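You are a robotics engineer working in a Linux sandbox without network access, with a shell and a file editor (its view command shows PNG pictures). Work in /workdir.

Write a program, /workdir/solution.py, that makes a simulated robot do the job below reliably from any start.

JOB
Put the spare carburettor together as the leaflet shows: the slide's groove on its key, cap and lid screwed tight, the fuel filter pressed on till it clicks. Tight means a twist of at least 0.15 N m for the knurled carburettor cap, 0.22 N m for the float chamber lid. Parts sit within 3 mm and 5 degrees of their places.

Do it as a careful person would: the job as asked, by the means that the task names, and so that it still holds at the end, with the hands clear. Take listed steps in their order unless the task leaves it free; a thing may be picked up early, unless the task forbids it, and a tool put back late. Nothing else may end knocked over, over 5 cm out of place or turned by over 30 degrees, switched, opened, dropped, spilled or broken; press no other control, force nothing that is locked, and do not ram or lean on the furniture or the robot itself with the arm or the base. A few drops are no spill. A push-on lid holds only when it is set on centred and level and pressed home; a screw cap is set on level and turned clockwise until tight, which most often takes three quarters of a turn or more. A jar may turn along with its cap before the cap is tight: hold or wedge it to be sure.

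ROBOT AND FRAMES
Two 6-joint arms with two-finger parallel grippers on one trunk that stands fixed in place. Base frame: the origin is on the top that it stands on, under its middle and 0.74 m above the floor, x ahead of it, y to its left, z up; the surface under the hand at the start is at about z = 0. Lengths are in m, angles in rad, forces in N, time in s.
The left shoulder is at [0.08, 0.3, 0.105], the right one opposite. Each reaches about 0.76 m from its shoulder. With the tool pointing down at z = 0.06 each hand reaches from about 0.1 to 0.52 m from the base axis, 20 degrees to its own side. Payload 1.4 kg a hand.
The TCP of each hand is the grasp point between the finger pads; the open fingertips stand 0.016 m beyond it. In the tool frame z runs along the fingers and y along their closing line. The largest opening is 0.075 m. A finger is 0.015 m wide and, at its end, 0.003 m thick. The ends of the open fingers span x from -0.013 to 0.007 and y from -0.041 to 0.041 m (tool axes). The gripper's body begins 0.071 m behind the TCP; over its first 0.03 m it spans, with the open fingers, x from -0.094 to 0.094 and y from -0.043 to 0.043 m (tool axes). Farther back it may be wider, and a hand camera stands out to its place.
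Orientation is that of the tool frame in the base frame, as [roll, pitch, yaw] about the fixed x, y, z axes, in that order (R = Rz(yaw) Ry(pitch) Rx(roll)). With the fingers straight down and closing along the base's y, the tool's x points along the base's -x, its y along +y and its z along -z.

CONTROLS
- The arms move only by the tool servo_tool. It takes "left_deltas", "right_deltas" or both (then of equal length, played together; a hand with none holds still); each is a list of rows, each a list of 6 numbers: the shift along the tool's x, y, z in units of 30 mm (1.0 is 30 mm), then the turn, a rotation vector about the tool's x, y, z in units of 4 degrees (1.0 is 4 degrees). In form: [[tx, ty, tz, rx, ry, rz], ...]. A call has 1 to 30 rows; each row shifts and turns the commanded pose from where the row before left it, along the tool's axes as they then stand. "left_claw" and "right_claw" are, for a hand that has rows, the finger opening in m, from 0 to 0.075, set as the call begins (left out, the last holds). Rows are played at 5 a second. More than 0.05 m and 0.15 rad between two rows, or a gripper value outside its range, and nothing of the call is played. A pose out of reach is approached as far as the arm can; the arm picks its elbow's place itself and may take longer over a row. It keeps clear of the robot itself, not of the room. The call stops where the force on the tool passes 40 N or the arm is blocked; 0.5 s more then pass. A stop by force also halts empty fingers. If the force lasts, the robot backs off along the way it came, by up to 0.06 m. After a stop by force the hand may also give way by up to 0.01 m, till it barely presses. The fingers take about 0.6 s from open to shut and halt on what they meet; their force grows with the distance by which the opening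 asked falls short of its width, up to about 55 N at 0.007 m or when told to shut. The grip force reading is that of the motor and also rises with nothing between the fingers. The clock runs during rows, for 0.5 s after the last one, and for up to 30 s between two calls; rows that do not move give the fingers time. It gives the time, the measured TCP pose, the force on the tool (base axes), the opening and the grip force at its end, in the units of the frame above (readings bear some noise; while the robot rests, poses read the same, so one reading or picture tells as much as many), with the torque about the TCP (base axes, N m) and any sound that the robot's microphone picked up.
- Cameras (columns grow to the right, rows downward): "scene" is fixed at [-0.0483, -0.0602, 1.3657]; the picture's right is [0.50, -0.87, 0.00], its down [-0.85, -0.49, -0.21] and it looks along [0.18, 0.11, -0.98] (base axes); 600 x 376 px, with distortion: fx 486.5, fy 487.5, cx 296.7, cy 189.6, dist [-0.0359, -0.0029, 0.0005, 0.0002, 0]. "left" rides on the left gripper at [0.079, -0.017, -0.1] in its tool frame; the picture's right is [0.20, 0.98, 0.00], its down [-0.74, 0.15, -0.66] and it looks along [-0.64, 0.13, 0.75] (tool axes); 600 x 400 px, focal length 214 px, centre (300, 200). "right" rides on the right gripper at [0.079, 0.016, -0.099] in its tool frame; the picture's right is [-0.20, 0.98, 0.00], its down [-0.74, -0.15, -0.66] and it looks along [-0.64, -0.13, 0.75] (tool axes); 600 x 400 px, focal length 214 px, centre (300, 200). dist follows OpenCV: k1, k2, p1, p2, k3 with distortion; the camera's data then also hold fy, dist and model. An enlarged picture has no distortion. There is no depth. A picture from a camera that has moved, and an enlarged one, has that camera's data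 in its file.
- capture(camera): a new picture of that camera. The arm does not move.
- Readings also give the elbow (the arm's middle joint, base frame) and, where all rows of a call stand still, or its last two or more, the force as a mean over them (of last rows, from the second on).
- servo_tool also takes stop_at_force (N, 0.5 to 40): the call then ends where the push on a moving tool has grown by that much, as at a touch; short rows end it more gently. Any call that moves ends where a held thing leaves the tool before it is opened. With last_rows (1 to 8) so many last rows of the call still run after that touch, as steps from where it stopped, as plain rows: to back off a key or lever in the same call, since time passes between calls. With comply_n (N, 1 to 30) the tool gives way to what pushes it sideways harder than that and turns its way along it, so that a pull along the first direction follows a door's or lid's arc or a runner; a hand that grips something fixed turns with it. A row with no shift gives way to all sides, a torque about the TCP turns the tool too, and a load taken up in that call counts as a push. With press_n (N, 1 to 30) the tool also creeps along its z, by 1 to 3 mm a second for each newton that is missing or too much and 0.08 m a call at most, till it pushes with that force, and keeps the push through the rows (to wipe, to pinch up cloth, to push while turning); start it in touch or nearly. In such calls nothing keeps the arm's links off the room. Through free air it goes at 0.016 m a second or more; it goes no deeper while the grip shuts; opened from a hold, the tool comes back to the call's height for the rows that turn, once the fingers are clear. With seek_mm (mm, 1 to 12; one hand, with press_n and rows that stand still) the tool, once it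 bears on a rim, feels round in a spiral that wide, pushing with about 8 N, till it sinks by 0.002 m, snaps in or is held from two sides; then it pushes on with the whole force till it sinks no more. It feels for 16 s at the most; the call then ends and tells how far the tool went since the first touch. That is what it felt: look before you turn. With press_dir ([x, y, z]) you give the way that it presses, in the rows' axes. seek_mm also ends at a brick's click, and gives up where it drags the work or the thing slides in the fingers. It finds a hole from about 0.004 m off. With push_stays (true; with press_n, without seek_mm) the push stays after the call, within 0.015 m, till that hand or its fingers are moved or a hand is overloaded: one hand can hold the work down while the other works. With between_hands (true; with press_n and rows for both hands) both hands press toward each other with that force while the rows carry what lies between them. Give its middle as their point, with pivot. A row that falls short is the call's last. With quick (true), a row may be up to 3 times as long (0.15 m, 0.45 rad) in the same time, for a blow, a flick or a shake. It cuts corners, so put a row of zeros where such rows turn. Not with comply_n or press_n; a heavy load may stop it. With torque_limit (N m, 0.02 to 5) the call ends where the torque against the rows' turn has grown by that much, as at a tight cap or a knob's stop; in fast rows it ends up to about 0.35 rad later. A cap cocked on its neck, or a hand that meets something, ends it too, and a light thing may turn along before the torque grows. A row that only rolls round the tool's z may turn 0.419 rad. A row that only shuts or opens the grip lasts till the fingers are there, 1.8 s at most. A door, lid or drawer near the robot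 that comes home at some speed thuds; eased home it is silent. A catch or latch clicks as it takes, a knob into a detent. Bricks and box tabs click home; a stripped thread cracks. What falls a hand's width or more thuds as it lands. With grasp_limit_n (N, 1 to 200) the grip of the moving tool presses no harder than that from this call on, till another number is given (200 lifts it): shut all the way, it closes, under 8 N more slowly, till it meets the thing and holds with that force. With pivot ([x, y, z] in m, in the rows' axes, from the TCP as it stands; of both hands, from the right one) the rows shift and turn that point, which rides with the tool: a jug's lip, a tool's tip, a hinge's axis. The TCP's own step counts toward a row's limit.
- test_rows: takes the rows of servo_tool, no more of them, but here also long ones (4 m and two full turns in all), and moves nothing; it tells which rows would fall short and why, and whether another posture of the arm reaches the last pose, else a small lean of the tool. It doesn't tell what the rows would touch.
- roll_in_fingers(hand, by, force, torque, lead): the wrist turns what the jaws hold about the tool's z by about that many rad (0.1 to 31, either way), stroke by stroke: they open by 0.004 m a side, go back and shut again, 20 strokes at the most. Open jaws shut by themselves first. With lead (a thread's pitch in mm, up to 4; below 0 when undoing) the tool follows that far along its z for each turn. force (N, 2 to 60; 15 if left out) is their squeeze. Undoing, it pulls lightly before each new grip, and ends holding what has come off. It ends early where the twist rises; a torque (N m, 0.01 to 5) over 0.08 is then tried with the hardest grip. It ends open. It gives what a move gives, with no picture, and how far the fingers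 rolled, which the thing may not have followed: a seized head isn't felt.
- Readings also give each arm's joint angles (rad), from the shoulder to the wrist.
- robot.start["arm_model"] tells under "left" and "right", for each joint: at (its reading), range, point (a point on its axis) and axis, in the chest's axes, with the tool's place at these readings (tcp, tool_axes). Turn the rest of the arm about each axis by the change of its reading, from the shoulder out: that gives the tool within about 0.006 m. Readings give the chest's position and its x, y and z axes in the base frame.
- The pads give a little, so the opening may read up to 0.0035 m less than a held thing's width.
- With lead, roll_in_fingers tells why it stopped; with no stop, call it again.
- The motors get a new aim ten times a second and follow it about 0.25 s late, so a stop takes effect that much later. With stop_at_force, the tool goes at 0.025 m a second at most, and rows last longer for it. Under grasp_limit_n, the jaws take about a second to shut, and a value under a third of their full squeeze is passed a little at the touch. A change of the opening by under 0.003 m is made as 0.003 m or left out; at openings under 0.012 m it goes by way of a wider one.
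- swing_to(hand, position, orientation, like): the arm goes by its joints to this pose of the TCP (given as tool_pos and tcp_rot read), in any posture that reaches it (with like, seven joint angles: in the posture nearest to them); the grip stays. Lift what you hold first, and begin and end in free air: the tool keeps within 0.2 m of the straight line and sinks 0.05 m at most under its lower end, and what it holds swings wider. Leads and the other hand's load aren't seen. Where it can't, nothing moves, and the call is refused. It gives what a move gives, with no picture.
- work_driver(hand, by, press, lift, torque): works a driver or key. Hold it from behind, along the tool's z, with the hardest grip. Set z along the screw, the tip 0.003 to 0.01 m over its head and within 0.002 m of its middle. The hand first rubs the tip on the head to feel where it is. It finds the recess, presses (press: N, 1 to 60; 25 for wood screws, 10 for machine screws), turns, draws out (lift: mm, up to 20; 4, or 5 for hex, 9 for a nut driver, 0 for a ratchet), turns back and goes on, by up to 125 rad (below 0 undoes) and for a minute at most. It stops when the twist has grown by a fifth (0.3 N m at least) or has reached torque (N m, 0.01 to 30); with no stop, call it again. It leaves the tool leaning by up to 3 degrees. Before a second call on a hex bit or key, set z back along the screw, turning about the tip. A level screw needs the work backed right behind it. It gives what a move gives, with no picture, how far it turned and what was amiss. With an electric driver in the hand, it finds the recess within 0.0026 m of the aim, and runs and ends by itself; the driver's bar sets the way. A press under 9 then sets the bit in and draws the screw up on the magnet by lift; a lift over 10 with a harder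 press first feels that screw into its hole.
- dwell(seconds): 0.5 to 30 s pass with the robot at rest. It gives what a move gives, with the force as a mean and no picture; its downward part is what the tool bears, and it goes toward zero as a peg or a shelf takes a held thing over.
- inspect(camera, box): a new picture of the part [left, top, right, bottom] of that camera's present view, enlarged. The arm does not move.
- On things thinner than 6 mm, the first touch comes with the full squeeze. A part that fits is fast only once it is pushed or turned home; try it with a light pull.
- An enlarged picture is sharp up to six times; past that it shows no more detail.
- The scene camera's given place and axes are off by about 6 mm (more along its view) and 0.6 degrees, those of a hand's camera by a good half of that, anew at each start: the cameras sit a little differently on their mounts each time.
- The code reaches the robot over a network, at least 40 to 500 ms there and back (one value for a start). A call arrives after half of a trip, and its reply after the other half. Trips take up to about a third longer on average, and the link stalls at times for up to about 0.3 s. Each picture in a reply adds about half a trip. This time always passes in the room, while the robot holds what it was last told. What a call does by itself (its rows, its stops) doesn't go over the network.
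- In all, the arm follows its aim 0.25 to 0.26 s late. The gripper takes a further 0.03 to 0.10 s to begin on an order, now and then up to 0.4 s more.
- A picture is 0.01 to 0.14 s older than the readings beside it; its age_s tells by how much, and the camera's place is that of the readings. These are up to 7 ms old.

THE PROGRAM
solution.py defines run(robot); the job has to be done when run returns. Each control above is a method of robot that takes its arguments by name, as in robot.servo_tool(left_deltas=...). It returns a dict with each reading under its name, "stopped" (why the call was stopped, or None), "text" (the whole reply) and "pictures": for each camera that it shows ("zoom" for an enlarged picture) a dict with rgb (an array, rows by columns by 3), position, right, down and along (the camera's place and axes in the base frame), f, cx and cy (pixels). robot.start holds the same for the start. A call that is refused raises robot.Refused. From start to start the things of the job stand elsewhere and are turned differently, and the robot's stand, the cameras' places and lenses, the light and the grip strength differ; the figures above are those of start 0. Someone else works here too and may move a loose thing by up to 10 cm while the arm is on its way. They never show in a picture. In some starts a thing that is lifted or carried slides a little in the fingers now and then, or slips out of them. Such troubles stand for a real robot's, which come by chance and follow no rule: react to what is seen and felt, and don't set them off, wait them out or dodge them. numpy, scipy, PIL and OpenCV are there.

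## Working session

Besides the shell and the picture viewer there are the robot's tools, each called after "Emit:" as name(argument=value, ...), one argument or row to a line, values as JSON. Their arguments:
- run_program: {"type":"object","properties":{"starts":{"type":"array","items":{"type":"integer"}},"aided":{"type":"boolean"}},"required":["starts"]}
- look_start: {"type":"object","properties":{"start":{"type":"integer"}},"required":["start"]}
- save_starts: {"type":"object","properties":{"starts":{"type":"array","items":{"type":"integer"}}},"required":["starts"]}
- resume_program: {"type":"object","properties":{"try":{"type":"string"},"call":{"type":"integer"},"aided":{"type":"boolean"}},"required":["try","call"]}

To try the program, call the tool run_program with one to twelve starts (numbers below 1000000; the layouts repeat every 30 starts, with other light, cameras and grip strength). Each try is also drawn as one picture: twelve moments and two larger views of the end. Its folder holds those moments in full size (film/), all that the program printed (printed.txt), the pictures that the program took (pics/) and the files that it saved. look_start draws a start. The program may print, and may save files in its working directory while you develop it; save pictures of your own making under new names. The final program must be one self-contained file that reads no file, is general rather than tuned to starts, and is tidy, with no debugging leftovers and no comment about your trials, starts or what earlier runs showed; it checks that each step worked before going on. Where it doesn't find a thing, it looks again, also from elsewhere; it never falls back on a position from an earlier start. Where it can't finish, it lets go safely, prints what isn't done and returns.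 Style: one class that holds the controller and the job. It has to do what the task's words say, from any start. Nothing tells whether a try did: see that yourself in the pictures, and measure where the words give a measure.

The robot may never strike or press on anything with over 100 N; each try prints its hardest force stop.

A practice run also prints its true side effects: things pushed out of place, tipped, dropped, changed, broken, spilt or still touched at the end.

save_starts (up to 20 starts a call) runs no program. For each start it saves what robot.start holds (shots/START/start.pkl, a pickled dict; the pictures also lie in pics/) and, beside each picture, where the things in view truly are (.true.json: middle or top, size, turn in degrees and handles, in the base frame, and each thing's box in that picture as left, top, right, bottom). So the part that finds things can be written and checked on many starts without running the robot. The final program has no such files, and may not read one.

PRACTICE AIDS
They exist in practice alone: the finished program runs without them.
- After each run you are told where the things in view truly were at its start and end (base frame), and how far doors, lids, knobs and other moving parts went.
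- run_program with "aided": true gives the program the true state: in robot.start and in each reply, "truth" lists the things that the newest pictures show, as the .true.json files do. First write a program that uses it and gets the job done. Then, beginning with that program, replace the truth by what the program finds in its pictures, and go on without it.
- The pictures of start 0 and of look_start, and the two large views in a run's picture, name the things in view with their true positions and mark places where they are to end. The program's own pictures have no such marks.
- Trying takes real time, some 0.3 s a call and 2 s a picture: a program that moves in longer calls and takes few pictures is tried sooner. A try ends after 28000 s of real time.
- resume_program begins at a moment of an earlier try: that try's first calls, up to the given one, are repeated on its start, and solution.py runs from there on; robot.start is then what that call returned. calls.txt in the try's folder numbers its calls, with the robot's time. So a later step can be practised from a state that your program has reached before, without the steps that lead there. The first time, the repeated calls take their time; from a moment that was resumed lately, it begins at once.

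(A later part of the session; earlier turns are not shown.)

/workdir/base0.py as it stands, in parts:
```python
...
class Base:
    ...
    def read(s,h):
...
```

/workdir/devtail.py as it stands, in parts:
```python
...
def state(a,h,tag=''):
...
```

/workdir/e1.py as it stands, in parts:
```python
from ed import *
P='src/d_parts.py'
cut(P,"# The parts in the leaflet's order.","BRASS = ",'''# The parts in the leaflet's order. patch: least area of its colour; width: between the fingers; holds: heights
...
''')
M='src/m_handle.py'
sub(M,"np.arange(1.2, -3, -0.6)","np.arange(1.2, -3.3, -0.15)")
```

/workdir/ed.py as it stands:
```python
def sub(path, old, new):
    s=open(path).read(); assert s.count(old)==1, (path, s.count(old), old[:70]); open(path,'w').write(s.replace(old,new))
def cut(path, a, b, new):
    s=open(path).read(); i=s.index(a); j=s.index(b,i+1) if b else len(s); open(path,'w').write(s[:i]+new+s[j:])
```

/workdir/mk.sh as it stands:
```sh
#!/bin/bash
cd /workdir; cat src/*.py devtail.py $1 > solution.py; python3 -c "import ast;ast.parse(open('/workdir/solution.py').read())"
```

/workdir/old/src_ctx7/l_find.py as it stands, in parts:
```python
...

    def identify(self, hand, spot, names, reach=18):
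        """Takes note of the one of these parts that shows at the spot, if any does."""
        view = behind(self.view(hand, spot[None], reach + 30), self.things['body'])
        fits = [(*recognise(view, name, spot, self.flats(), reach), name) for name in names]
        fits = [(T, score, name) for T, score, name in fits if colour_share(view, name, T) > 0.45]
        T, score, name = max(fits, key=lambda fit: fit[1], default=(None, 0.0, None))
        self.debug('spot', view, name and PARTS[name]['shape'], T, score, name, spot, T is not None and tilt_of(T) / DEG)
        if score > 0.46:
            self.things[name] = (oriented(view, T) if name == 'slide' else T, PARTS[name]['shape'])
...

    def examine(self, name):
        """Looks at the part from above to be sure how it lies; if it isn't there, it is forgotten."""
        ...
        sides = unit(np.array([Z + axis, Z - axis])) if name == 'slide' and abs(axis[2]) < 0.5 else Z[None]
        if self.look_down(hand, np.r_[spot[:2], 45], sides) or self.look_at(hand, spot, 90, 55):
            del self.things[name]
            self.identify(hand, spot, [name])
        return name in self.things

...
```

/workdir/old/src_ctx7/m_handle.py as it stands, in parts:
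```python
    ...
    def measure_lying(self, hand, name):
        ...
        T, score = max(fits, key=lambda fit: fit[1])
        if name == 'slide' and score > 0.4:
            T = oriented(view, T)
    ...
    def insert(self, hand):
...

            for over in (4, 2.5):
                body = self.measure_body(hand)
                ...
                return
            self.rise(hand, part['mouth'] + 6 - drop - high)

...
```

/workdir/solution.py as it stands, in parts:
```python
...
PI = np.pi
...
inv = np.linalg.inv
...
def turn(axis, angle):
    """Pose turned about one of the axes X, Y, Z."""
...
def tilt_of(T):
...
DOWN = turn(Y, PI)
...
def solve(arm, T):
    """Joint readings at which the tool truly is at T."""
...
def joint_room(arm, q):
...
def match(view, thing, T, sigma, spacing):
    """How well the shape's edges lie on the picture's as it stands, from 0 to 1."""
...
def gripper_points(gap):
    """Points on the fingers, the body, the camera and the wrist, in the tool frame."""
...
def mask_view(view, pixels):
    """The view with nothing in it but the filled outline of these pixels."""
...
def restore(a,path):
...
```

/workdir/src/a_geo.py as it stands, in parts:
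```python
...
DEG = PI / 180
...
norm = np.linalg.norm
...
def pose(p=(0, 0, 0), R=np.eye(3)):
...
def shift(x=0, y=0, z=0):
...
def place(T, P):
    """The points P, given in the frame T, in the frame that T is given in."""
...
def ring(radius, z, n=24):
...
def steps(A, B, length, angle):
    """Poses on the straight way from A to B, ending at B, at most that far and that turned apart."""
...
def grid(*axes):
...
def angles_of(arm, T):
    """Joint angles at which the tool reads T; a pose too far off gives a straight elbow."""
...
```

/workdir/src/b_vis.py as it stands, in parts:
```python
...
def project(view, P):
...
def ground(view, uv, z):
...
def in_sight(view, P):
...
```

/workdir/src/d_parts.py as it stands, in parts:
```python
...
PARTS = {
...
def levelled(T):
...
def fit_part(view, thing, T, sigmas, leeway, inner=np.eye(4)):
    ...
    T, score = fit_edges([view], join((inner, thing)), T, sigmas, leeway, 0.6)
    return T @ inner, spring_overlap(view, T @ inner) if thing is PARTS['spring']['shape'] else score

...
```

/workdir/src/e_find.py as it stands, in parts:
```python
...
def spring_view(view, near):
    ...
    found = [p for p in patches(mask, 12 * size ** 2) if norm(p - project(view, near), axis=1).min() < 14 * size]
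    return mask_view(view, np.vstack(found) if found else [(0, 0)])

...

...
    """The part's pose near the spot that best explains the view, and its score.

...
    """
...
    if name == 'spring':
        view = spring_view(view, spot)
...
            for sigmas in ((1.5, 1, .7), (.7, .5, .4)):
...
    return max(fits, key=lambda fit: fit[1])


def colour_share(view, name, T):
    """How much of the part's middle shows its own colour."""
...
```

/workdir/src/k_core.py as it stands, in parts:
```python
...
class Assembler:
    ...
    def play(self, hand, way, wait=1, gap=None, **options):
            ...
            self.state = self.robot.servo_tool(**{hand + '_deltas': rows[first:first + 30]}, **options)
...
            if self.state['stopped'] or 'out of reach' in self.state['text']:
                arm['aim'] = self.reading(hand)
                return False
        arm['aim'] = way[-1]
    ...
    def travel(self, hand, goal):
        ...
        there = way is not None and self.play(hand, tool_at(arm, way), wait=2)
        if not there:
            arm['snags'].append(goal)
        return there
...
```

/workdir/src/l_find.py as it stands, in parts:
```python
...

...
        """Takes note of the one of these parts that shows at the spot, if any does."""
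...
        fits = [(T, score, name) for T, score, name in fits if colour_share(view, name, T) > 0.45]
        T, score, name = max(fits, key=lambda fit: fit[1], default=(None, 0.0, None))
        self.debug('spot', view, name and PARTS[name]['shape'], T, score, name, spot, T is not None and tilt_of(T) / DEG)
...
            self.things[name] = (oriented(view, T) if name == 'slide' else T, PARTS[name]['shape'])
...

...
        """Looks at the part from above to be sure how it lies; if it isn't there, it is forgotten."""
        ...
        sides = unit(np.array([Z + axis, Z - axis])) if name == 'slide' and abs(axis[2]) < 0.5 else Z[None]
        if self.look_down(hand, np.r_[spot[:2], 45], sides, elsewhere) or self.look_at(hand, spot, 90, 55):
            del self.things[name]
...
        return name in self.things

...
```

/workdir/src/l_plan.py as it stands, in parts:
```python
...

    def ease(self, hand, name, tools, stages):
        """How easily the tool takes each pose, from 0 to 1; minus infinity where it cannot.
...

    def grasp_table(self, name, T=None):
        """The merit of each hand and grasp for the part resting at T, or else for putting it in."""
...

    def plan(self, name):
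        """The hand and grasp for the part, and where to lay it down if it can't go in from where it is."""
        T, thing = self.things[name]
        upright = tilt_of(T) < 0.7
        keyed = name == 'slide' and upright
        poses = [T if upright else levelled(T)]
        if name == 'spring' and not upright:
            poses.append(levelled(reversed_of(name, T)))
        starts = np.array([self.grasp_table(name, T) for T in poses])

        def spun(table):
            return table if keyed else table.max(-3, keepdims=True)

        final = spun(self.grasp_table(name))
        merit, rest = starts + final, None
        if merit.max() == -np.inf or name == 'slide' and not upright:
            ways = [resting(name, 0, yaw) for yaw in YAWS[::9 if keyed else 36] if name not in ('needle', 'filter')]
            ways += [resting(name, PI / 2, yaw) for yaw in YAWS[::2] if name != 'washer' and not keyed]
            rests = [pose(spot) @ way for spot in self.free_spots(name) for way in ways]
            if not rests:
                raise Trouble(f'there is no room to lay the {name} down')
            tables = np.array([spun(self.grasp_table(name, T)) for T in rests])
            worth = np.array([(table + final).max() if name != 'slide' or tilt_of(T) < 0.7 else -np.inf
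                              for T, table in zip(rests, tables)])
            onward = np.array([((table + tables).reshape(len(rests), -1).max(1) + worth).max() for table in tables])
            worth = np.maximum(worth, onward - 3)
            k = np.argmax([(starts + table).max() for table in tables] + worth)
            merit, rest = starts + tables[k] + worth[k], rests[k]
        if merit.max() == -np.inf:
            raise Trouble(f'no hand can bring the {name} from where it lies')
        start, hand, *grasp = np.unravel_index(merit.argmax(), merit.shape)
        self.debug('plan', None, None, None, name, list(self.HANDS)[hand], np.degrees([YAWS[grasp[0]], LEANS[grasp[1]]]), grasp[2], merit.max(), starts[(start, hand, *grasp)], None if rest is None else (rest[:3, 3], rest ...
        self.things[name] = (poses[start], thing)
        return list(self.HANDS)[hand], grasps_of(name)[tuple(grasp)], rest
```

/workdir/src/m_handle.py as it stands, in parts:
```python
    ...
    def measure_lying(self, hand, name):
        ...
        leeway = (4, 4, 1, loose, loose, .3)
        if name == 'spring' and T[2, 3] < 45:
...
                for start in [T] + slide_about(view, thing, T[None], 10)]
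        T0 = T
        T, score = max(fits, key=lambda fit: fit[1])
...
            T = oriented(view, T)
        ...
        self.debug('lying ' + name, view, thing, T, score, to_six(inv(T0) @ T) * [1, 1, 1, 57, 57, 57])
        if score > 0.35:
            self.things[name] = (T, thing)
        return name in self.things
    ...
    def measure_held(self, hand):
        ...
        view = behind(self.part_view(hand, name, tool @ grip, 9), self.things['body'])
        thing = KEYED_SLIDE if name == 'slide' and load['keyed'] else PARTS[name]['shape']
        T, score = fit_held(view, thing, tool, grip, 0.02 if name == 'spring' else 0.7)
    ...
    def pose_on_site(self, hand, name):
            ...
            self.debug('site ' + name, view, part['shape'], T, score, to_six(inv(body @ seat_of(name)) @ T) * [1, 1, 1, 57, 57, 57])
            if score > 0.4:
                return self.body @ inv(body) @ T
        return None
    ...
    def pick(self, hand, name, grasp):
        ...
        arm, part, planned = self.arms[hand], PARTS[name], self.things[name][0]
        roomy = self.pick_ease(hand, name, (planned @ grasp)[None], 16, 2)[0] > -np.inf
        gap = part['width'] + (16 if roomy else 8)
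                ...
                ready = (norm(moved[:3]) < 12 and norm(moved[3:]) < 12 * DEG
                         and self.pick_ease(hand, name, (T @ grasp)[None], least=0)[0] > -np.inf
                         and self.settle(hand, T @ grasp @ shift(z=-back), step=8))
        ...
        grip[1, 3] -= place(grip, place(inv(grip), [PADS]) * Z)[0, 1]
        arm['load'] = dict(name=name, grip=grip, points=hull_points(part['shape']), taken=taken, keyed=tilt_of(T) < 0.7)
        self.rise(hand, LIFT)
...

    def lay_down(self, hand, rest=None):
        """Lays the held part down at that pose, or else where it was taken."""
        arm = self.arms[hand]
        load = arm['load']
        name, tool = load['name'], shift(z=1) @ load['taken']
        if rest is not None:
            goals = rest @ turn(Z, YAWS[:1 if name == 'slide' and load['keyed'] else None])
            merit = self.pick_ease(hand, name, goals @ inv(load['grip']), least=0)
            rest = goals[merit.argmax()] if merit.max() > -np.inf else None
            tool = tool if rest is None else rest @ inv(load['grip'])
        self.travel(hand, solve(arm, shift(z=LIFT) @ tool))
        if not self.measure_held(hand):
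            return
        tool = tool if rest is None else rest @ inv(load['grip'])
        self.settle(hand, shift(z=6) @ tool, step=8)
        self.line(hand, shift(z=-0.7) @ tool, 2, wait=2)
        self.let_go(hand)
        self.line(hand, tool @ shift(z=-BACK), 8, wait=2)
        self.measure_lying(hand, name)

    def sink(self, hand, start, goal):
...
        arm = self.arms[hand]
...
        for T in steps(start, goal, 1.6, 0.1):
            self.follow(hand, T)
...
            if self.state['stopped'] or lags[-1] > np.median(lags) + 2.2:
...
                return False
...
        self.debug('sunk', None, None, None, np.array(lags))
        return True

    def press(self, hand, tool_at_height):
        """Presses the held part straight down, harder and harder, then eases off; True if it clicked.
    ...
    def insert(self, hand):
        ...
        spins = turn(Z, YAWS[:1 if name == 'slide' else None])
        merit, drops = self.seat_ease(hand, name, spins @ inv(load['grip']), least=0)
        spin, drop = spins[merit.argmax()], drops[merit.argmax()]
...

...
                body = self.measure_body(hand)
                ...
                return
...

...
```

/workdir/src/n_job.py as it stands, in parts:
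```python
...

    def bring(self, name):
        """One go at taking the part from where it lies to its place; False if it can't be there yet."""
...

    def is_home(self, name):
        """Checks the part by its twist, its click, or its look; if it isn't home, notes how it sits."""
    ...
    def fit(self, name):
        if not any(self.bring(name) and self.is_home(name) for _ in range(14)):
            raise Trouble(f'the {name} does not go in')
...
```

```bash
cd /workdir && cat > e2.py <<'EOF'
from ed import *
M='src/m_handle.py'; K='src/k_core.py'; E='src/e_find.py'; F='src/l_find.py'; L='src/l_plan.py'; N='src/n_job.py'
cut(M,"    def sink(","    def press(",'''    def sink(self, hand, start, goal):
        """Lowers the tool in short steps, steering the part's end onto its line; False once something holds it back."""
        arm = self.arms[hand]
        lags, trim = [(self.tool(hand) - start)[2, 3]], np.zeros(3)
        for T in steps(start, goal, 1.6, 0.1):
            self.follow(hand, T)
            miss = ((self.tool(hand) - T) @ arm['load']['grip'])[:3, 3]
            lags.append(miss[2])
            if self.state['stopped'] or lags[-1] > np.median(lags) + 2.2:
                self.debug('blocked', None, None, None, (T - goal)[2, 3], miss, trim, np.array(lags))
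                return False
            step = np.clip(trim + 0.7 * miss * (1, 1, 0), -2.5, 2.5) - trim
            trim, arm['aim'] = trim + step, pose(step) @ arm['aim']
            self.debug('steer', None, None, None, miss, trim)
        self.debug('sunk', None, None, None, np.array(lags))
        return True

''')
sub(M,"for over in (4, 2.5):","for over in (8, 6):")
sub(M,"self.rise(hand, part['mouth'] + 6 - drop - high)","self.rise(hand, part['mouth'] + 9 - drop - high)")
sub(K,'''            if self.state['stopped'] or 'out of reach' in self.state['text']:
                arm['aim'] = self.reading(hand)
''','''            if 'out of reach' in self.state['text']:
                arm['snags'].append(angles_of(arm, way[-1]))
            if self.state['stopped'] or 'out of reach' in self.state['text']:
                arm['aim'] = self.reading(hand)
''')
cut(E,"def recognise(","def colour_share(",'''def recognise(view, name, spot, flats):
    """The part's pose near the spot that best explains the view, and its score.

    It may stand, lie on its side, or lean on an edge that is near.
    """
    part, eye, level = PARTS[name], view['camera'][:3, 3], support(flats, spot)
    thing, loose = part['shape'], 0.01 if name == 'spring' else 0.1
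    kinds = [((0,), (0,), 0)] * (name != 'needle') + [((90,), range(0, 360, 12), 0)] * (name != 'washer')
    if part['radius'] > 15 and np.ptp([support(flats, spot + P) for P in ring(part['radius'] + 10, 0, 8)]) > 0:
        kinds.append(((12, 24), range(0, 360, 30), 0.05))
    if name == 'spring':
        view = spring_view(view, spot)
    fits = [(pose(spot), 0.0)]
    for tilts, headings, doubt in kinds:
        ways = [resting(name, tilt * DEG, heading * DEG) for tilt, heading in zip(*grid(tilts, headings))]
        heights = [level + place(way, [part['length'] / 2 * Z])[0, 2] for way in ways]
        guesses = [shift(*ground(view, project(view, spot), z)[0, :2], level) @ way for z, way in zip(heights, ways)]
        for T in slide_about(view, thing, np.array(guesses), 18, max(0.6, norm(spot - eye) / view['f']))[:4]:
            for sigmas in ((1.5, 1, .7), (.7, .5, .4)):
                T, score = fit_part(view, thing, bedded(name, T, eye, flats), sigmas, (4, 4, 1, loose, loose, .3))
            fits.append((T, score * min(1, 0.3 + in_sight(view, place(T, hull_points(thing))).mean()) - doubt))
    return max(fits, key=lambda fit: fit[1])


''')
sub(F,'''    def identify(self, hand, spot, names, reach=18):
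        """Takes note of the one of these parts that shows at the spot, if any does."""
        view = behind(self.view(hand, spot[None], reach + 30), self.things['body'])
        fits = [(*recognise(view, name, spot, self.flats(), reach), name) for name in names]
''','''    def identify(self, hand, spot, names, least=0.46):
        """Takes note of the one of these parts that shows at the spot, if any does."""
        view = behind(self.view(hand, spot[None], 48), self.things['body'])
        fits = [(*recognise(view, name, spot, self.flats()), name) for name in names]
''')
sub(F,"        if score > 0.46:","        if score > least:")
sub(F,'''    def examine(self, name):''','''    def examine(self, name, elsewhere):''')
sub(F,"np.r_[spot[:2], 45], sides) or","np.r_[spot[:2], 45], sides, elsewhere) or")
sub(F,"            self.identify(hand, spot, [name])\n        return","            self.identify(hand, spot, [name], 0.36)\n        return")
sub(M,'''        if name == 'spring' and T[2, 3] < 45:
            T, leeway = bedded(name, T, view['camera'][:3, 3], self.flats()), (4, 4, .02, loose, loose, .3)
        fits = [fit_edges([view], thing, start, (1.2, 1, .7, .5, .4, .3), leeway, 0.6)
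''','''        if name == 'spring' and T[2, 3] < 45:
            T, leeway = bedded(name, T, view['camera'][:3, 3], self.flats()), (4, 4, .02, .005, .005, .3)
        fits = [fit_part(view, thing, start, (1.2, 1, .7, .5, .4, .3), leeway)
''')
sub(M,"if name == 'slide' and score > 0.4:","if name == 'slide' and score > 0.35:")
sub(M,'''        if score > 0.4:
            self.things[name] = (T, thing)''','''        if score > 0.35:
            self.things[name] = (T, thing)''')
EOF
python3 e2.py && grep -n "examine\|identify\|recognise" src/*.py x9.py devtail.py
```

```text
src/e_find.py:122:def recognise(view, name, spot, flats):
src/l_find.py:48:    def identify(self, hand, spot, names, least=0.46):
src/l_find.py:51:        fits = [(*recognise(view, name, spot, self.flats()), name) for name in names]
src/l_find.py:70:                    self.identify(hand, spot, [n for n in BRASS if n not in self.fitted] if name in BRASS else [name])
src/l_find.py:72:    def examine(self, name, elsewhere):
src/l_find.py:84:            self.identify(hand, spot, [name], 0.36)
src/n_job.py:21:        if not self.examine(name):
```

```bash
cd /workdir && cat > e3.py <<'EOF'
from ed import *
M='src/m_handle.py'; K='src/k_core.py'; E='src/e_find.py'; F='src/l_find.py'; L='src/l_plan.py'; N='src/n_job.py'; P='src/d_parts.py'
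sub(P,"if thing is PARTS['spring']['shape'] else score","if 'spring' in view else score")
sub(E,"    return mask_view(view, np.vstack(found) if found else [(0, 0)])","    return dict(mask_view(view, np.vstack(found) if found else [(0, 0)]), spring=True)")
cut(L,"    def ease(","    def grasp_table(",'''    def ease(self, hand, name, tools, stages, spare):
        """How easily the tool takes each pose, 1 at best; minus infinity where it cannot.

        A stage is a rise, a way back along the fingers, the openings and the clearance needed there.
        spare: mm of clearance to have on top of that, with some play in the joints to match.
        """
        arm, solid = self.arms[hand], self.obstacles(hand, (name,))
        merit = np.full(len(tools), 1.0)
        for rise, back, gaps, least in stages:
            some = np.flatnonzero(merit > 0)
            q = solve(arm, shift(z=rise) @ tools[some] @ shift(z=-back))
            merit[some] = np.minimum(merit[some], (joint_room(arm, q) - 0.03 * (1 + spare)) / 0.3)
            for snag in arm['snags']:
                merit[some[norm(q - snag, axis=1) < 0.3]] = 0
            q, some = q[merit[some] > 0], some[merit[some] > 0]
            room = self.room(hand, q, np.vstack([gripper_points(gap) for gap in gaps]), solid) - least - spare
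            merit[some] = np.minimum(merit[some], np.minimum(room, 0.5 + room / 8))
        return np.where(merit > 0, merit - 0.03 / np.maximum(merit, 0.01) - tilt_of(tools @ DOWN), -np.inf)

    def pick_ease(self, hand, name, tools, spare=1.2, margin=8):
        """How easily the part is taken or laid down with these tool poses; the arm's own side is best."""
        width = PARTS[name]['width']
        gap = min(75, width + margin)
        stages = (0, 0, (gap, width), 0), (0, BACK, (gap,), 2), (LIFT, 0, (gap,), 2)
        across = np.maximum(-self.HANDS[hand] * tools[:, 1, 3] - 100, 0)
        return self.ease(hand, name, tools, stages, spare) - across / 300

    def seat_ease(self, hand, name, grasps, spare=1.0):
        """How easily the part is put in with these grasps, and the height for letting it go."""
        part = PARTS[name]
        merits = []
        for drop in part['drops']:
            gaps = (part['width'], part['width'] + 8)
            stages = (0, 0, gaps, 0), (max(part['mouth'] + 10 - drop, 22), 0, gaps, 2)
            merits.append(self.ease(hand, name, self.body @ seat_of(name, drop) @ grasps, stages, spare)
                          - (drop - part['drops'][0]) / 8)
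        return np.max(merits, 0), np.array(part['drops'])[np.argmax(merits, 0)]

''')
cut(L,"    def plan(",None,'''    def plan(self, name):
        """The hand and grasp for the part, and where to lay it down if it can't go in from where it is; or None."""
        T, thing = self.things[name]
        upright = tilt_of(T) < 0.7
        keyed = name == 'slide' and upright
        poses = [T if upright else levelled(T)]
        if name == 'spring' and not upright:
            poses.append(levelled(reversed_of(name, T)))
        starts = np.array([self.grasp_table(name, T) for T in poses])

        def spun(table):
            return table if keyed else table.max(-3, keepdims=True)

        final = spun(self.grasp_table(name))
        merit, rest = starts + final - (np.inf if name == 'slide' and not upright else 0), None
        ways = [resting(name, 0, yaw) for yaw in YAWS[::9 if keyed else 36] if name not in ('needle', 'filter')]
        ways += [resting(name, PI / 2, yaw) for yaw in YAWS[::2] if name != 'washer' and not keyed]
        rests = [pose(spot) @ way for spot in self.free_spots(name) for way in ways] if merit.max() < -2.5 else []
        if rests:
            tables = np.array([spun(self.grasp_table(name, T)) for T in rests])
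            worth = np.array([(table + final).max() if name != 'slide' or tilt_of(T) < 0.7 else -np.inf
                              for T, table in zip(rests, tables)])
            onward = np.array([((table + tables).reshape(len(rests), -1).max(1) + worth).max() for table in tables])
            worth = np.maximum(worth, onward - 3) - 1
            k = np.argmax([(starts + table).max() for table in tables] + worth)
            if (starts + tables[k]).max() + worth[k] > merit.max():
                merit, rest = starts + tables[k] + worth[k], rests[k]
        if merit.max() == -np.inf:
            self.debug('NO PLAN')
            return None
        start, hand, *grasp = np.unravel_index(merit.argmax(), merit.shape)
        self.debug('plan', None, None, None, name, list(self.HANDS)[hand], np.degrees([YAWS[grasp[0]], LEANS[grasp[1]]]), grasp[2], merit.max(), starts[(start, hand, *grasp)], None if rest is None else (rest[:3, 3], rest[:3, 2]))
        self.things[name] = (poses[start], thing)
        return list(self.HANDS)[hand], grasps_of(name)[tuple(grasp)], rest
''')
sub(M,"(planned @ grasp)[None], 16, 2)[0]","(planned @ grasp)[None], 2, 16)[0]")
sub(M,"(T @ grasp)[None], least=0)[0]","(T @ grasp)[None], 0)[0]")
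sub(M,"spins @ inv(load['grip']), least=0)","spins @ inv(load['grip']), 0)")
sub(M,"points=hull_points(part['shape']), taken=taken, keyed=tilt_of(T) < 0.7)","points=hull_points(part['shape']), rested=T,\n                           keyed=name == 'slide' and tilt_of(T) < 0.7)")
sub(M,"KEYED_SLIDE if name == 'slide' and load['keyed'] else","KEYED_SLIDE if load['keyed'] else")
cut(M,"    def lay_down(","    def sink(",'''    def lay_down(self, hand, rest=None):
        """Lays the held part down at that pose, or else as it lay before: there or on any free spot."""
        arm = self.arms[hand]
        load = arm['load']
        name, rested = load['name'], load['rested']
        way = resting(name, PI / 2 * (tilt_of(rested) > 0.7 or name == 'needle'))
        rests = [rest] * (rest is not None) + [rested]
        for rest in rests + [pose(spot) @ turn(Z, yaw) @ way for spot in self.free_spots(name) for yaw in YAWS[::6]]:
            goals = rest @ turn(Z, YAWS[:1 if load['keyed'] else None])
            merit = self.pick_ease(hand, name, goals @ inv(load['grip']), 0)
            rest = goals[merit.argmax()]
            there = merit.max() > -np.inf and self.travel(hand, solve(arm, shift(z=LIFT) @ rest @ inv(load['grip'])))
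            if there or not self.holding(hand):
                break
        else:
            raise Trouble(f'there is nowhere to lay the {name} down')
        if not self.measure_held(hand):
            return
        tool = rest @ inv(load['grip'])
        self.settle(hand, shift(z=6) @ tool, step=8)
        self.line(hand, shift(z=-0.7) @ tool, 2, wait=2)
        if self.holding(hand):
            self.let_go(hand)
        self.line(hand, tool @ shift(z=-BACK), 8, wait=2)

''')
cut(N,"    def bring(","    def is_home(",'''    def bring(self, name, again):
        """One go at taking the part from where it lies to its place; False if it can't be there yet."""
        if not self.search([name]):
            raise Trouble(f'the {name} is not to be seen')
        if not self.examine(name, again):
            return False
        plan = self.plan(name)
        if plan is None:
            for arm in self.arms.values():
                arm['snags'].clear()
            return False
        hand, grasp, rest = plan
        if not self.pick(hand, name, grasp):
            return False
        if rest is None:
            self.insert(hand)
            if not self.holding(hand):
                return True
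        self.lay_down(hand, rest)
        return False

''')
sub(N,"self.bring(name) and self.is_home(name) for _ in range(14)","self.bring(name, go > 0) and self.is_home(name) for go in range(20)")
EOF
python3 e3.py && ./mk.sh x9.py && python3 -m pyflakes solution.py 2>/dev/null | head; grep -n "taken" src/*.py
```

```text
src/c_shapes.py:86:    """Logs of red over green and of blue over green, with the grey of the table taken as white."""
src/d_parts.py:124:    """The view, with the world taken to be the frame T."""
src/k_core.py:168:        """Joint angles for the tool poses, and which of them can be taken with that clearance."""
src/l_plan.py:24:        """How easily the part is taken or laid down with these tool poses; the arm's own side is best."""
src/m_handle.py:152:        taken = self.tool(hand)
src/m_handle.py:157:            self.line(hand, taken @ shift(z=-BACK))
src/m_handle.py:159:        grip = inv(taken) @ self.things.pop(name)[0]
```

```bash
cd /workdir && python3 - <<'EOF'
from ed import *
sub('src/k_core.py',"        if not there:\n            arm['snags'].append(goal)","        if not there and 'left the tool' not in self.state['text']:\n            arm['snags'].append(goal)")
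EOF
./mk.sh x9.py && cat > t44.py <<'EOF'
import sys,time
exec(open('/workdir/solution.py').read())
class R: Refused=ValueError
run_=int(sys.argv[1])
for s in map(int,sys.argv[2:]):
    r=R(); r.start=pickle.load(open(f'shots/{s}/start.pkl','rb')); a=Assembler(r); restore(a,f'runs/{run_:03d}_start{s}/after_prepare.pkl')
    for n in PARTS:
        t=time.time(); p=a.plan(n); a.things.pop(n); a.fitted.append(n); a.set_body(a.body)
        if time.time()-t>3: print('   took',round(time.time()-t))
EOF
python3 t44.py 29 0 2 19 2>&1 | cut -c1-150
```

```text
    0 #0 plan slide left [70.  0.] 0 0.22 0.42 None
   took 4
    0 #0 plan needle left [270. -10.] 2 -0.42 -0.20 None
   took 4
    0 #0 NO PLAN
   took 16
    0 #0 plan cap left [300.  -5.] 2 0.12 0.18 None
    0 #0 plan float right [340. -10.] 0 0.16 0.25 None
   took 5
    0 #0 plan washer right [0. 0.] 1 0.13 0.32 None
    0 #0 plan lid right [ 60. -10.] 2 -0.13 -0.08 None
    0 #0 plan filter right [   0. -100.] 0 -1.78 -0.02 (array([ 307.75, -138.78,   19.81]), array([ 0.5 , -0.87,  0.  ]))
   took 9
    0 #0 plan slide left [350. -10.] 1 -0.00 0.14 None
   took 4
    0 #0 plan needle left [260. -10.] 2 -0.42 -0.20 None
   took 4
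    0 #0 plan spring left [240.  -5.] 1 0.16 0.28 None
   took 3
    0 #0 plan cap left [50.  0.] 2 -0.06 0.10 None
    0 #0 plan float right [ 80. -10.] 0 0.32 0.25 None
   took 6
    0 #0 plan washer right [0. 0.] 1 0.25 0.32 None
   took 3
    0 #0 plan lid right [330. -15.] 1 0.07 0.14 None
    0 #0 plan filter left [   0. -130.] 2 -3.61 -1.22 (array([364.25, 124.13,  10.81]), array([-0.17, -0.98,  0.  ]))
   took 9
    0 #0 plan slide left [  0. -90.] 0 -4.39 0.39 (array([146.98,  -9.07,  10.  ]), array([ 0.77, -0.64,  0.  ]))
   took 33
    0 #0 plan needle left [290. -10.] 2 -0.50 -0.20 None
   took 3
    0 #0 plan spring left [290.  -5.] 1 0.06 0.24 None
    0 #0 plan cap left [ 10. -20.] 0 -0.10 0.05 None
    0 #0 plan float left [260. -10.] 0 0.32 0.25 None
   took 5
    0 #0 plan washer right [340. -15.] 2 -0.43 -0.02 None
    0 #0 plan lid left [310. -15.] 1 -0.51 -0.43 None
    0 #0 plan filter right [  0. -65.] 2 -1.09 -0.20 None
```

Emit:
run_program(
  starts=[30,32,33,35,37,38,40,43,44,46,47,48],
  aided=true,
)

```text
start 30: the program ran to its end; ended at 851 s after 268 calls; force stops 0; side effects: none; picture: runs/032_start30/film.png
truly, at the start (base frame, m): spare carburettor middle [0.285, 0.077, 0.046], turned -90.0 degrees; throttle slide middle [0.207, 0.473, 0.017], turned -106.0 degrees; jet needle middle [0.385, 0.297, 0.033], turned -90.0 degrees; slide spring middle [0.391, 0.221, 0.005], turned -11.0 degrees; brass float middle [0.197, -0.235, 0.018], turned -164.0 degrees; red fibre washer middle [0.3, -0.233, 0.018], turned -90.0 degrees; float chamber lid middle [0.405, -0.192, 0.022], turned -144.0 degrees; fuel filter middle [0.461, -0.055, 0.01], turned -133.0 degrees; slide parts board middle [0.345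, 0.342, 0.023], turned -90.0 degrees; float parts board middle [0.345, -0.188, 0.01], turned -90.0 degrees; carburettor leaflet middle [0.614, 0.039, 0.133], turned -95.0 degrees
truly, at the end (base frame, m): spare carburettor middle [0.285, 0.077, 0.046], turned -90.0 degrees; throttle slide middle [0.285, 0.107, 0.067], turned -86.0 degrees; jet needle middle [0.285, 0.107, 0.054], turned -79.0 degrees; slide spring middle [0.391, 0.221, 0.005], turned -11.0 degrees; brass float middle [0.197, -0.235, 0.018], turned -164.0 degrees; red fibre washer middle [0.3, -0.233, 0.018], turned -90.0 degrees; knurled carburettor cap middle [0.252, 0.4, 0.022], turned -18.0 degrees; float chamber lid middle [0.405, -0.192, 0.022], turned -144.0 degrees; fuel filter middle [0.461, -0.055, 0.01], turned -133.0 degrees; slide parts board middle [0.345, 0.342, 0.023], turned -90.0 degrees; float parts board middle [0.345, -0.188, 0.01], turned -90.0 degrees
['slide', 'needle']
  827 #267 NO PLAN
TROUBLE the spring does not go in

start 32: the program ran to its end; ended at 646 s after 376 calls; force stops 0; side effects: cb body is still touched; cb spring is still touched; picture: runs/032_start32/film.png
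truly, at the start (base frame, m): spare carburettor middle [0.235, 0.027, 0.046], turned -90.0 degrees; throttle slide middle [0.437, 0.43, 0.017], turned -107.0 degrees; jet needle middle [0.335, 0.247, 0.033], turned -90.0 degrees; slide spring middle [0.321, 0.133, 0.013], turned 14.0 degrees; brass float middle [0.367, -0.114, 0.018], turned 117.0 degrees; red fibre washer middle [0.23, -0.292, 0.018], turned -92.0 degrees; knurled carburettor cap middle [0.447, 0.357, 0.013], turned 97.0 degrees; float chamber lid middle [0.225, -0.141, 0.021], turned 90.0 degrees; fuel filter middle [0.143, -0.247, 0.01], turned 68.0 degrees; slide parts board middle [0.295, 0.292, 0.023], turned -90.0 degrees; float parts board middle [0.277, -0.249, 0.01], turned -92.0 degrees; carburettor leaflet middle [0.537, 0.031, 0.133], turned -98.0 degrees
truly, at the end (base frame, m): spare carburettor middle [0.235, 0.027, 0.046], turned -90.0 degrees; throttle slide middle [0.235, 0.057, 0.067], turned -91.0 degrees; jet needle middle [0.235, 0.057, 0.054], turned 123.0 degrees; slide spring middle [0.235, 0.057, 0.095], turned -2.0 degrees; brass float middle [0.367, -0.114, 0.018], turned 117.0 degrees; red fibre washer middle [0.23, -0.292, 0.018], turned -92.0 degrees; knurled carburettor cap middle [0.447, 0.357, 0.013], turned 97.0 degrees; float chamber lid middle [0.225, -0.141, 0.021], turned 90.0 degrees; fuel filter middle [0.143, -0.247, 0.01], turned 68.0 degrees; float parts board middle [0.277, -0.249, 0.01], turned -92.0 degrees; slide parts board middle [0.295, 0.292, 0.023], turned -90.0 degrees; carburettor leaflet middle [0.537, 0.031, 0.133], turned -98.0 degrees
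['slide', 'needle']
TROUBLE there is nowhere to lay the spring down
The left hand stays where it is: there is nowhere to lay the spring down

start 33: the program ran to its end; ended at 1227 s after 643 calls; force stops 0; side effects: cb gasket broken; picture: runs/032_start33/film.png
truly, at the start (base frame, m): spare carburettor middle [0.235, 0.027, 0.046], turned -90.0 degrees; throttle slide middle [0.394, 0.316, 0.01], turned -80.0 degrees; jet needle middle [0.316, 0.288, 0.033], turned -83.0 degrees; slide spring middle [0.41, 0.284, 0.013], turned -89.0 degrees; brass float middle [0.382, -0.093, 0.018], turned 59.0 degrees; red fibre washer middle [0.236, -0.274, 0.018], turned -87.0 degrees; knurled carburettor cap middle [0.376, 0.161, 0.013], turned 174.0 degrees; float chamber lid middle [0.138, -0.144, 0.013], turned 88.0 degrees; fuel filter middle [0.423, -0.255, 0.01], turned -159.0 degrees; slide parts board middle [0.271, 0.328, 0.023], turned -83.0 degrees; float parts board middle [0.279, -0.228, 0.01], turned -87.0 degrees; carburettor leaflet middle [0.564, 0.045, 0.133], turned -90.0 degrees
truly, at the end (base frame, m): spare carburettor middle [0.235, 0.027, 0.046], turned -90.0 degrees; throttle slide middle [0.235, 0.057, 0.067], turned -91.0 degrees; jet needle middle [0.235, 0.057, 0.054], turned -90.0 degrees; slide spring middle [0.235, 0.057, 0.079], turned 133.0 degrees; knurled carburettor cap middle [0.235, 0.057, 0.096], turned 111.0 degrees; float chamber lid middle [0.235, -0.005, 0.076], turned -75.0 degrees; fuel filter middle [0.236, -0.005, 0.104], turned 119.0 degrees; slide parts board middle [0.271, 0.328, 0.023], turned -82.0 degrees; float parts board middle [0.279, -0.228, 0.01], turned -87.0 degrees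; carburettor leaflet middle [0.564, 0.045, 0.133], turned -90.0 degrees
['slide', 'needle', 'spring', 'cap', 'float', 'washer', 'lid', 'filter']
   TRUE filter [  1. -32. 104.] yaw 119.0 tilt 2 [0.079, 0.129] {}
CHECKPOINT filter 641

start 35: the program ran to its end; ended at 350 s after 121 calls; force stops 0; side effects: none; picture: runs/032_start35/film.png
truly, at the start (base frame, m): spare carburettor middle [0.235, -0.023, 0.046], turned -90.0 degrees; throttle slide middle [0.436, 0.229, 0.017], turned -179.0 degrees; slide spring middle [0.278, 0.133, 0.013], turned -108.0 degrees; brass float middle [0.362, -0.291, 0.027], turned -7.0 degrees; red fibre washer middle [0.25, -0.333, 0.018], turned -90.0 degrees; knurled carburettor cap middle [0.21, 0.222, 0.022], turned 114.0 degrees; float chamber lid middle [0.155, -0.4, 0.013], turned -92.0 degrees; fuel filter middle [0.35, -0.149, 0.01], turned -64.0 degrees; float parts board middle [0.295, -0.288, 0.01], turned -90.0 degrees; slide parts board middle [0.261, 0.291, 0.023], turned -80.0 degrees; carburettor leaflet middle [0.576, -0.042, 0.133], turned -89.0 degrees
truly, at the end (base frame, m): spare carburettor middle [0.235, -0.023, 0.046], turned -90.0 degrees; throttle slide middle [0.351, 0.026, 0.01], turned 9.0 degrees; slide spring middle [0.278, 0.133, 0.013], turned -108.0 degrees; brass float middle [0.362, -0.291, 0.027], turned -7.0 degrees; red fibre washer middle [0.25, -0.333, 0.018], turned -90.0 degrees; knurled carburettor cap middle [0.21, 0.222, 0.022], turned 114.0 degrees; float chamber lid middle [0.155, -0.4, 0.013], turned -92.0 degrees; fuel filter middle [0.35, -0.149, 0.01], turned -64.0 degrees; float parts board middle [0.295, -0.288, 0.01], turned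 -90.0 degrees; slide parts board middle [0.261, 0.291, 0.023], turned -80.0 degrees; carburettor leaflet middle [0.576, -0.042, 0.133], turned -89.0 degrees
[]
  312 #120 NO PLAN
TROUBLE the slide does not go in

start 37: the program ran to its end; ended at 1938 s after 987 calls; force stops 0; side effects: none; picture: runs/032_start37/film.png
truly, at the start (base frame, m): spare carburettor middle [0.285, -0.073, 0.046], turned -90.0 degrees; throttle slide middle [0.24, 0.342, 0.017], turned -25.0 degrees; jet needle middle [0.385, 0.147, 0.033], turned -90.0 degrees; slide spring middle [0.263, 0.16, 0.022], turned -13.0 degrees; brass float middle [0.186, -0.429, 0.018], turned 72.0 degrees; red fibre washer middle [0.3, -0.383, 0.018], turned -90.0 degrees; knurled carburettor cap middle [0.428, 0.237, 0.022], turned 18.0 degrees; float chamber lid middle [0.19, -0.283, 0.013], turned 50.0 degrees; fuel filter middle [0.28, -0.208, 0.01], turned -29.0 degrees; float parts board middle [0.345, -0.338, 0.01], turned -90.0 degrees; slide parts board middle [0.345, 0.192, 0.023], turned -90.0 degrees; carburettor leaflet middle [0.583, -0.018, 0.133], turned -94.0 degrees
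truly, at the end (base frame, m): spare carburettor middle [0.332, -0.177, 0.046], turned -137.0 degrees; throttle slide middle [0.354, -0.157, 0.067], turned -139.0 degrees; brass float middle [0.32, -0.134, 0.028], turned -91.0 degrees; red fibre washer middle [0.296, -0.418, 0.018], turned -85.0 degrees; knurled carburettor cap middle [0.354, -0.157, 0.096], turned -151.0 degrees; float chamber lid middle [0.19, -0.283, 0.013], turned 50.0 degrees; fuel filter middle [0.25, -0.261, 0.01], turned 64.0 degrees; float parts board middle [0.337, -0.373, 0.01], turned -85.0 degrees; slide parts board middle [0.345, 0.192, 0.023], turned -90.0 degrees
['slide', 'needle', 'spring', 'cap', 'float']
 1934 #985 lying washer 0.45 [ 2.39 -1.94 -1.6   1.25 -3.67 -2.79]
TROUBLE the washer does not go in

start 38: the program ran to its end; ended at 1417 s after 654 calls; force stops 0; side effects: none; picture: runs/032_start38/film.png
truly, at the start (base frame, m): spare carburettor middle [0.285, 0.077, 0.046], turned -90.0 degrees; throttle slide middle [0.455, 0.241, 0.017], turned -93.0 degrees; jet needle middle [0.385, 0.297, 0.033], turned -90.0 degrees; slide spring middle [0.272, 0.35, 0.022], turned -9.0 degrees; brass float middle [0.202, -0.118, 0.018], turned 40.0 degrees; red fibre washer middle [0.3, -0.233, 0.018], turned -90.0 degrees; knurled carburettor cap middle [0.361, 0.2, 0.013], turned 161.0 degrees; float chamber lid middle [0.427, -0.028, 0.013], turned -66.0 degrees; fuel filter middle [0.358, -0.13, 0.019], turned 126.0 degrees; slide parts board middle [0.345, 0.342, 0.023], turned -90.0 degrees; float parts board middle [0.345, -0.188, 0.01], turned -90.0 degrees; carburettor leaflet middle [0.604, 0.116, 0.133], turned -91.0 degrees
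truly, at the end (base frame, m): spare carburettor middle [0.285, 0.077, 0.046], turned -90.0 degrees; throttle slide middle [0.285, 0.107, 0.067], turned -90.0 degrees; jet needle middle [0.285, 0.107, 0.054], turned -70.0 degrees; slide spring middle [0.285, 0.107, 0.079], turned -19.0 degrees; knurled carburettor cap middle [0.285, 0.107, 0.096], turned 160.0 degrees; float chamber lid middle [0.285, 0.045, 0.076], turned -76.0 degrees; fuel filter middle [0.285, 0.045, 0.104], turned -49.0 degrees; slide parts board middle [0.345, 0.342, 0.023], turned -90.0 degrees; float parts board middle [0.345, -0.188, 0.01], turned -90.0 degrees; carburettor leaflet middle [0.604, 0.116, 0.133], turned -91.0 degrees
['slide', 'needle', 'spring', 'cap', 'float', 'washer', 'lid', 'filter']
   TRUE filter [  0. -32. 104.] yaw -49.0 tilt 1 [0.079, 0.129] {}
CHECKPOINT filter 652

start 40: the program ran to its end; ended at 1490 s after 771 calls; force stops 0; side effects: none; picture: runs/032_start40/film.png
truly, at the start (base frame, m): spare carburettor middle [0.285, 0.027, 0.046], turned -90.0 degrees; jet needle middle [0.422, 0.292, 0.033], turned -83.0 degrees; slide spring middle [0.425, 0.321, 0.022], turned -130.0 degrees; brass float middle [0.44, -0.283, 0.018], turned -176.0 degrees; red fibre washer middle [0.215, -0.318, 0.018], turned -98.0 degrees; knurled carburettor cap middle [0.382, 0.287, 0.022], turned -172.0 degrees; float chamber lid middle [0.26, -0.125, 0.013], turned 119.0 degrees; fuel filter middle [0.474, -0.221, 0.01], turned 57.0 degrees; slide parts board middle [0.377, 0.331, 0.023], turned -83.0 degrees; float parts board middle [0.265, -0.28, 0.01], turned -98.0 degrees; carburettor leaflet middle [0.614, 0.057, 0.133], turned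 -87.0 degrees
truly, at the end (base frame, m): spare carburettor middle [0.285, 0.027, 0.046], turned -90.0 degrees; jet needle middle [0.285, 0.057, 0.054], turned -97.0 degrees; slide spring middle [0.285, 0.056, 0.079], turned -159.0 degrees; knurled carburettor cap middle [0.285, 0.057, 0.096], turned 48.0 degrees; float chamber lid middle [0.285, -0.005, 0.076], turned 7.0 degrees; fuel filter middle [0.285, -0.005, 0.104], turned -61.0 degrees; float parts board middle [0.265, -0.28, 0.01], turned -98.0 degrees; slide parts board middle [0.377, 0.331, 0.023], turned -83.0 degrees
['slide', 'needle', 'spring', 'cap', 'float', 'washer', 'lid', 'filter']
   TRUE filter [  0. -32. 104.] yaw -61.0 tilt 0 [0.079, 0.129] {}
CHECKPOINT filter 770

start 43: the program ran to its end; ended at 1178 s after 644 calls; force stops 0; side effects: none; picture: runs/032_start43/film.png
truly, at the start (base frame, m): spare carburettor middle [0.285, 0.027, 0.046], turned -90.0 degrees; throttle slide middle [0.195, 0.408, 0.017], turned 23.0 degrees; jet needle middle [0.385, 0.247, 0.033], turned -90.0 degrees; slide spring middle [0.199, 0.264, 0.013], turned 8.0 degrees; brass float middle [0.229, -0.137, 0.023], turned 49.0 degrees; red fibre washer middle [0.265, -0.29, 0.018], turned -76.0 degrees; knurled carburettor cap middle [0.485, 0.302, 0.013], turned 16.0 degrees; float chamber lid middle [0.305, -0.124, 0.02], turned -65.0 degrees; fuel filter middle [0.202, -0.229, 0.019], turned 12.0 degrees; slide parts board middle [0.345, 0.292, 0.023], turned -90.0 degrees; float parts board middle [0.298, -0.236, 0.01], turned -76.0 degrees; carburettor leaflet middle [0.588, 0.028, 0.133], turned -91.0 degrees
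truly, at the end (base frame, m): spare carburettor middle [0.285, 0.027, 0.046], turned -90.0 degrees; throttle slide middle [0.286, 0.057, 0.067], turned -91.0 degrees; jet needle middle [0.285, 0.057, 0.054], turned -61.0 degrees; knurled carburettor cap middle [0.285, 0.057, 0.096], turned 132.0 degrees; float chamber lid middle [0.285, -0.005, 0.076], turned -166.0 degrees; fuel filter middle [0.285, -0.005, 0.104], turned 168.0 degrees; slide parts board middle [0.345, 0.292, 0.023], turned -90.0 degrees; float parts board middle [0.299, -0.236, 0.01], turned -76.0 degrees; carburettor leaflet middle [0.588, 0.028, 0.133], turned -91.0 degrees
['slide', 'needle', 'spring', 'cap', 'float', 'washer', 'lid', 'filter']
   TRUE filter [  0. -32. 104.] yaw 168.0 tilt 1 [0.079, 0.129] {}
CHECKPOINT filter 642

start 44: the program ran to its end; ended at 856 s after 278 calls; force stops 0; side effects: none; picture: runs/032_start44/film.png
truly, at the start (base frame, m): spare carburettor middle [0.285, 0.027, 0.046], turned -90.0 degrees; throttle slide middle [0.299, 0.381, 0.026], turned -7.0 degrees; jet needle middle [0.383, 0.297, 0.033], turned -73.0 degrees; slide spring middle [0.408, 0.399, 0.022], turned 147.0 degrees; brass float middle [0.466, -0.259, 0.018], turned 34.0 degrees; red fibre washer middle [0.261, -0.318, 0.018], turned -100.0 degrees; knurled carburettor cap middle [0.449, 0.248, 0.018], turned -106.0 degrees; float chamber lid middle [0.424, -0.095, 0.013], turned -178.0 degrees; fuel filter middle [0.388, -0.274, 0.019], turned 157.0 degrees; slide parts board middle [0.332, 0.328, 0.023], turned -73.0 degrees; float parts board middle [0.313, -0.281, 0.01], turned -100.0 degrees; carburettor leaflet middle [0.627, 0.001, 0.133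], turned -89.0 degrees
truly, at the end (base frame, m): spare carburettor middle [0.285, 0.027, 0.046], turned -90.0 degrees; throttle slide middle [0.285, 0.057, 0.067], turned -90.0 degrees; jet needle middle [0.285, 0.057, 0.054], turned -88.0 degrees; slide spring middle [0.426, 0.412, 0.005], turned 99.0 degrees; brass float middle [0.466, -0.259, 0.018], turned 34.0 degrees; red fibre washer middle [0.261, -0.318, 0.018], turned -100.0 degrees; knurled carburettor cap middle [0.449, 0.248, 0.018], turned -107.0 degrees; float chamber lid middle [0.424, -0.095, 0.013], turned -178.0 degrees; fuel filter middle [0.388, -0.274, 0.019], turned 157.0 degrees; slide parts board middle [0.332, 0.328, 0.023], turned -73.0 degrees; float parts board middle [0.313, -0.281, 0.01], turned -100.0 degrees
['slide', 'needle']
  832 #277 NO PLAN
TROUBLE the spring does not go in

start 46: the program ran to its end; ended at 1917 s after 1101 calls; force stops 0; side effects: cb filter is still touched; picture: runs/032_start46/film.png
truly, at the start (base frame, m): spare carburettor middle [0.285, -0.023, 0.046], turned -90.0 degrees; throttle slide middle [0.215, 0.191, 0.017], turned 71.0 degrees; jet needle middle [0.385, 0.197, 0.033], turned -90.0 degrees; slide spring middle [0.279, 0.379, 0.013], turned -172.0 degrees; brass float middle [0.274, -0.207, 0.027], turned 170.0 degrees; red fibre washer middle [0.296, -0.326, 0.018], turned -85.0 degrees; knurled carburettor cap middle [0.389, 0.341, 0.022], turned 98.0 degrees; float chamber lid middle [0.195, -0.358, 0.013], turned 134.0 degrees; fuel filter middle [0.488, -0.163, 0.01], turned 80.0 degrees; slide parts board middle [0.345, 0.242, 0.023], turned -90.0 degrees; float parts board middle [0.337, -0.278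, 0.01], turned -85.0 degrees; carburettor leaflet middle [0.63, -0.04, 0.133], turned -91.0 degrees
truly, at the end (base frame, m): spare carburettor middle [0.285, -0.023, 0.046], turned -90.0 degrees; throttle slide middle [0.285, 0.007, 0.067], turned -90.0 degrees; jet needle middle [0.285, 0.006, 0.054], turned -49.0 degrees; slide spring middle [0.285, 0.006, 0.079], turned 164.0 degrees; knurled carburettor cap middle [0.285, 0.007, 0.096], turned 49.0 degrees; float chamber lid middle [0.285, -0.055, 0.076], turned 21.0 degrees; fuel filter middle [0.285, -0.055, 0.104], turned -71.0 degrees; slide parts board middle [0.344, 0.242, 0.023], turned -90.0 degrees; float parts board middle [0.337, -0.278, 0.01], turned -85.0 degrees; carburettor leaflet middle [0.63, -0.04, 0.133], turned -91.0 degrees
['slide', 'needle', 'spring', 'cap', 'float', 'washer', 'lid']
                           ^^^^^^^^^^^^^^^^^^^^^^^^^^^^^^^^^
RuntimeError: call budget

start 47: the program ran to its end; ended at 1694 s after 963 calls; force stops 0; side effects: none; picture: runs/032_start47/film.png
truly, at the start (base frame, m): spare carburettor middle [0.235, -0.023, 0.046], turned -90.0 degrees; throttle slide middle [0.214, 0.225, 0.026], turned -36.0 degrees; jet needle middle [0.335, 0.197, 0.033], turned -90.0 degrees; slide spring middle [0.442, 0.248, 0.013], turned -131.0 degrees; brass float middle [0.245, -0.147, 0.018], turned 177.0 degrees; red fibre washer middle [0.254, -0.386, 0.018], turned -73.0 degrees; knurled carburettor cap middle [0.218, 0.381, 0.013], turned 3.0 degrees; float chamber lid middle [0.391, -0.137, 0.013], turned -37.0 degrees; fuel filter middle [0.314, -0.423, 0.019], turned -161.0 degrees; slide parts board middle [0.295, 0.242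, 0.023], turned -90.0 degrees; float parts board middle [0.283, -0.33, 0.01], turned -73.0 degrees; carburettor leaflet middle [0.565, -0.023, 0.133], turned -90.0 degrees
truly, at the end (base frame, m): spare carburettor middle [0.235, -0.023, 0.046], turned -90.0 degrees; slide spring middle [0.235, 0.007, 0.079], turned -71.0 degrees; red fibre washer middle [0.236, -0.055, 0.063], turned -125.0 degrees; knurled carburettor cap middle [0.235, 0.007, 0.096], turned 147.0 degrees; float chamber lid middle [0.235, -0.055, 0.076], turned 144.0 degrees; fuel filter middle [0.235, -0.055, 0.104], turned -59.0 degrees; float parts board middle [0.283, -0.33, 0.01], turned -73.0 degrees; slide parts board middle [0.295, 0.242, 0.023], turned -90.0 degrees
['slide', 'needle', 'spring', 'cap', 'float', 'washer', 'lid', 'filter']
   TRUE filter [  0. -32. 104.] yaw -59.0 tilt 0 [0.079, 0.129] {}
CHECKPOINT filter 962

start 48: the program ran to its end; ended at 1205 s after 590 calls; force stops 0; side effects: none; picture: runs/032_start48/film.png
truly, at the start (base frame, m): spare carburettor middle [0.285, 0.077, 0.046], turned -90.0 degrees; throttle slide middle [0.189, 0.31, 0.017], turned 134.0 degrees; jet needle middle [0.385, 0.297, 0.033], turned -90.0 degrees; slide spring middle [0.425, 0.322, 0.022], turned 164.0 degrees; brass float middle [0.268, -0.059, 0.018], turned -75.0 degrees; red fibre washer middle [0.281, -0.293, 0.018], turned -73.0 degrees; knurled carburettor cap middle [0.45, 0.488, 0.013], turned 65.0 degrees; float chamber lid middle [0.437, -0.048, 0.013], turned -44.0 degrees; fuel filter middle [0.337, -0.352, 0.011], turned -153.0 degrees; slide parts board middle [0.345, 0.342, 0.023], turned -90.0 degrees; float parts board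 middle [0.311, -0.236, 0.01], turned -73.0 degrees; carburettor leaflet middle [0.608, -0.019, 0.133], turned -88.0 degrees
truly, at the end (base frame, m): spare carburettor middle [0.285, 0.077, 0.046], turned -90.0 degrees; jet needle middle [0.285, 0.107, 0.054], turned -115.0 degrees; slide spring middle [0.285, 0.107, 0.079], turned 152.0 degrees; brass float middle [0.285, 0.045, 0.05], turned -68.0 degrees; red fibre washer middle [0.215, -0.284, 0.007], turned 98.0 degrees; knurled carburettor cap middle [0.285, 0.107, 0.096], turned -52.0 degrees; float chamber lid middle [0.437, -0.048, 0.013], turned -44.0 degrees; fuel filter middle [0.337, -0.352, 0.011], turned -153.0 degrees; slide parts board middle [0.345, 0.342, 0.023], turned -90.0 degrees; float parts board middle [0.311, -0.236, 0.01], turned -73.0 degrees
['slide', 'needle', 'spring', 'cap', 'float']
 1193 #589 NO PLAN
TROUBLE the washer does not go in
```

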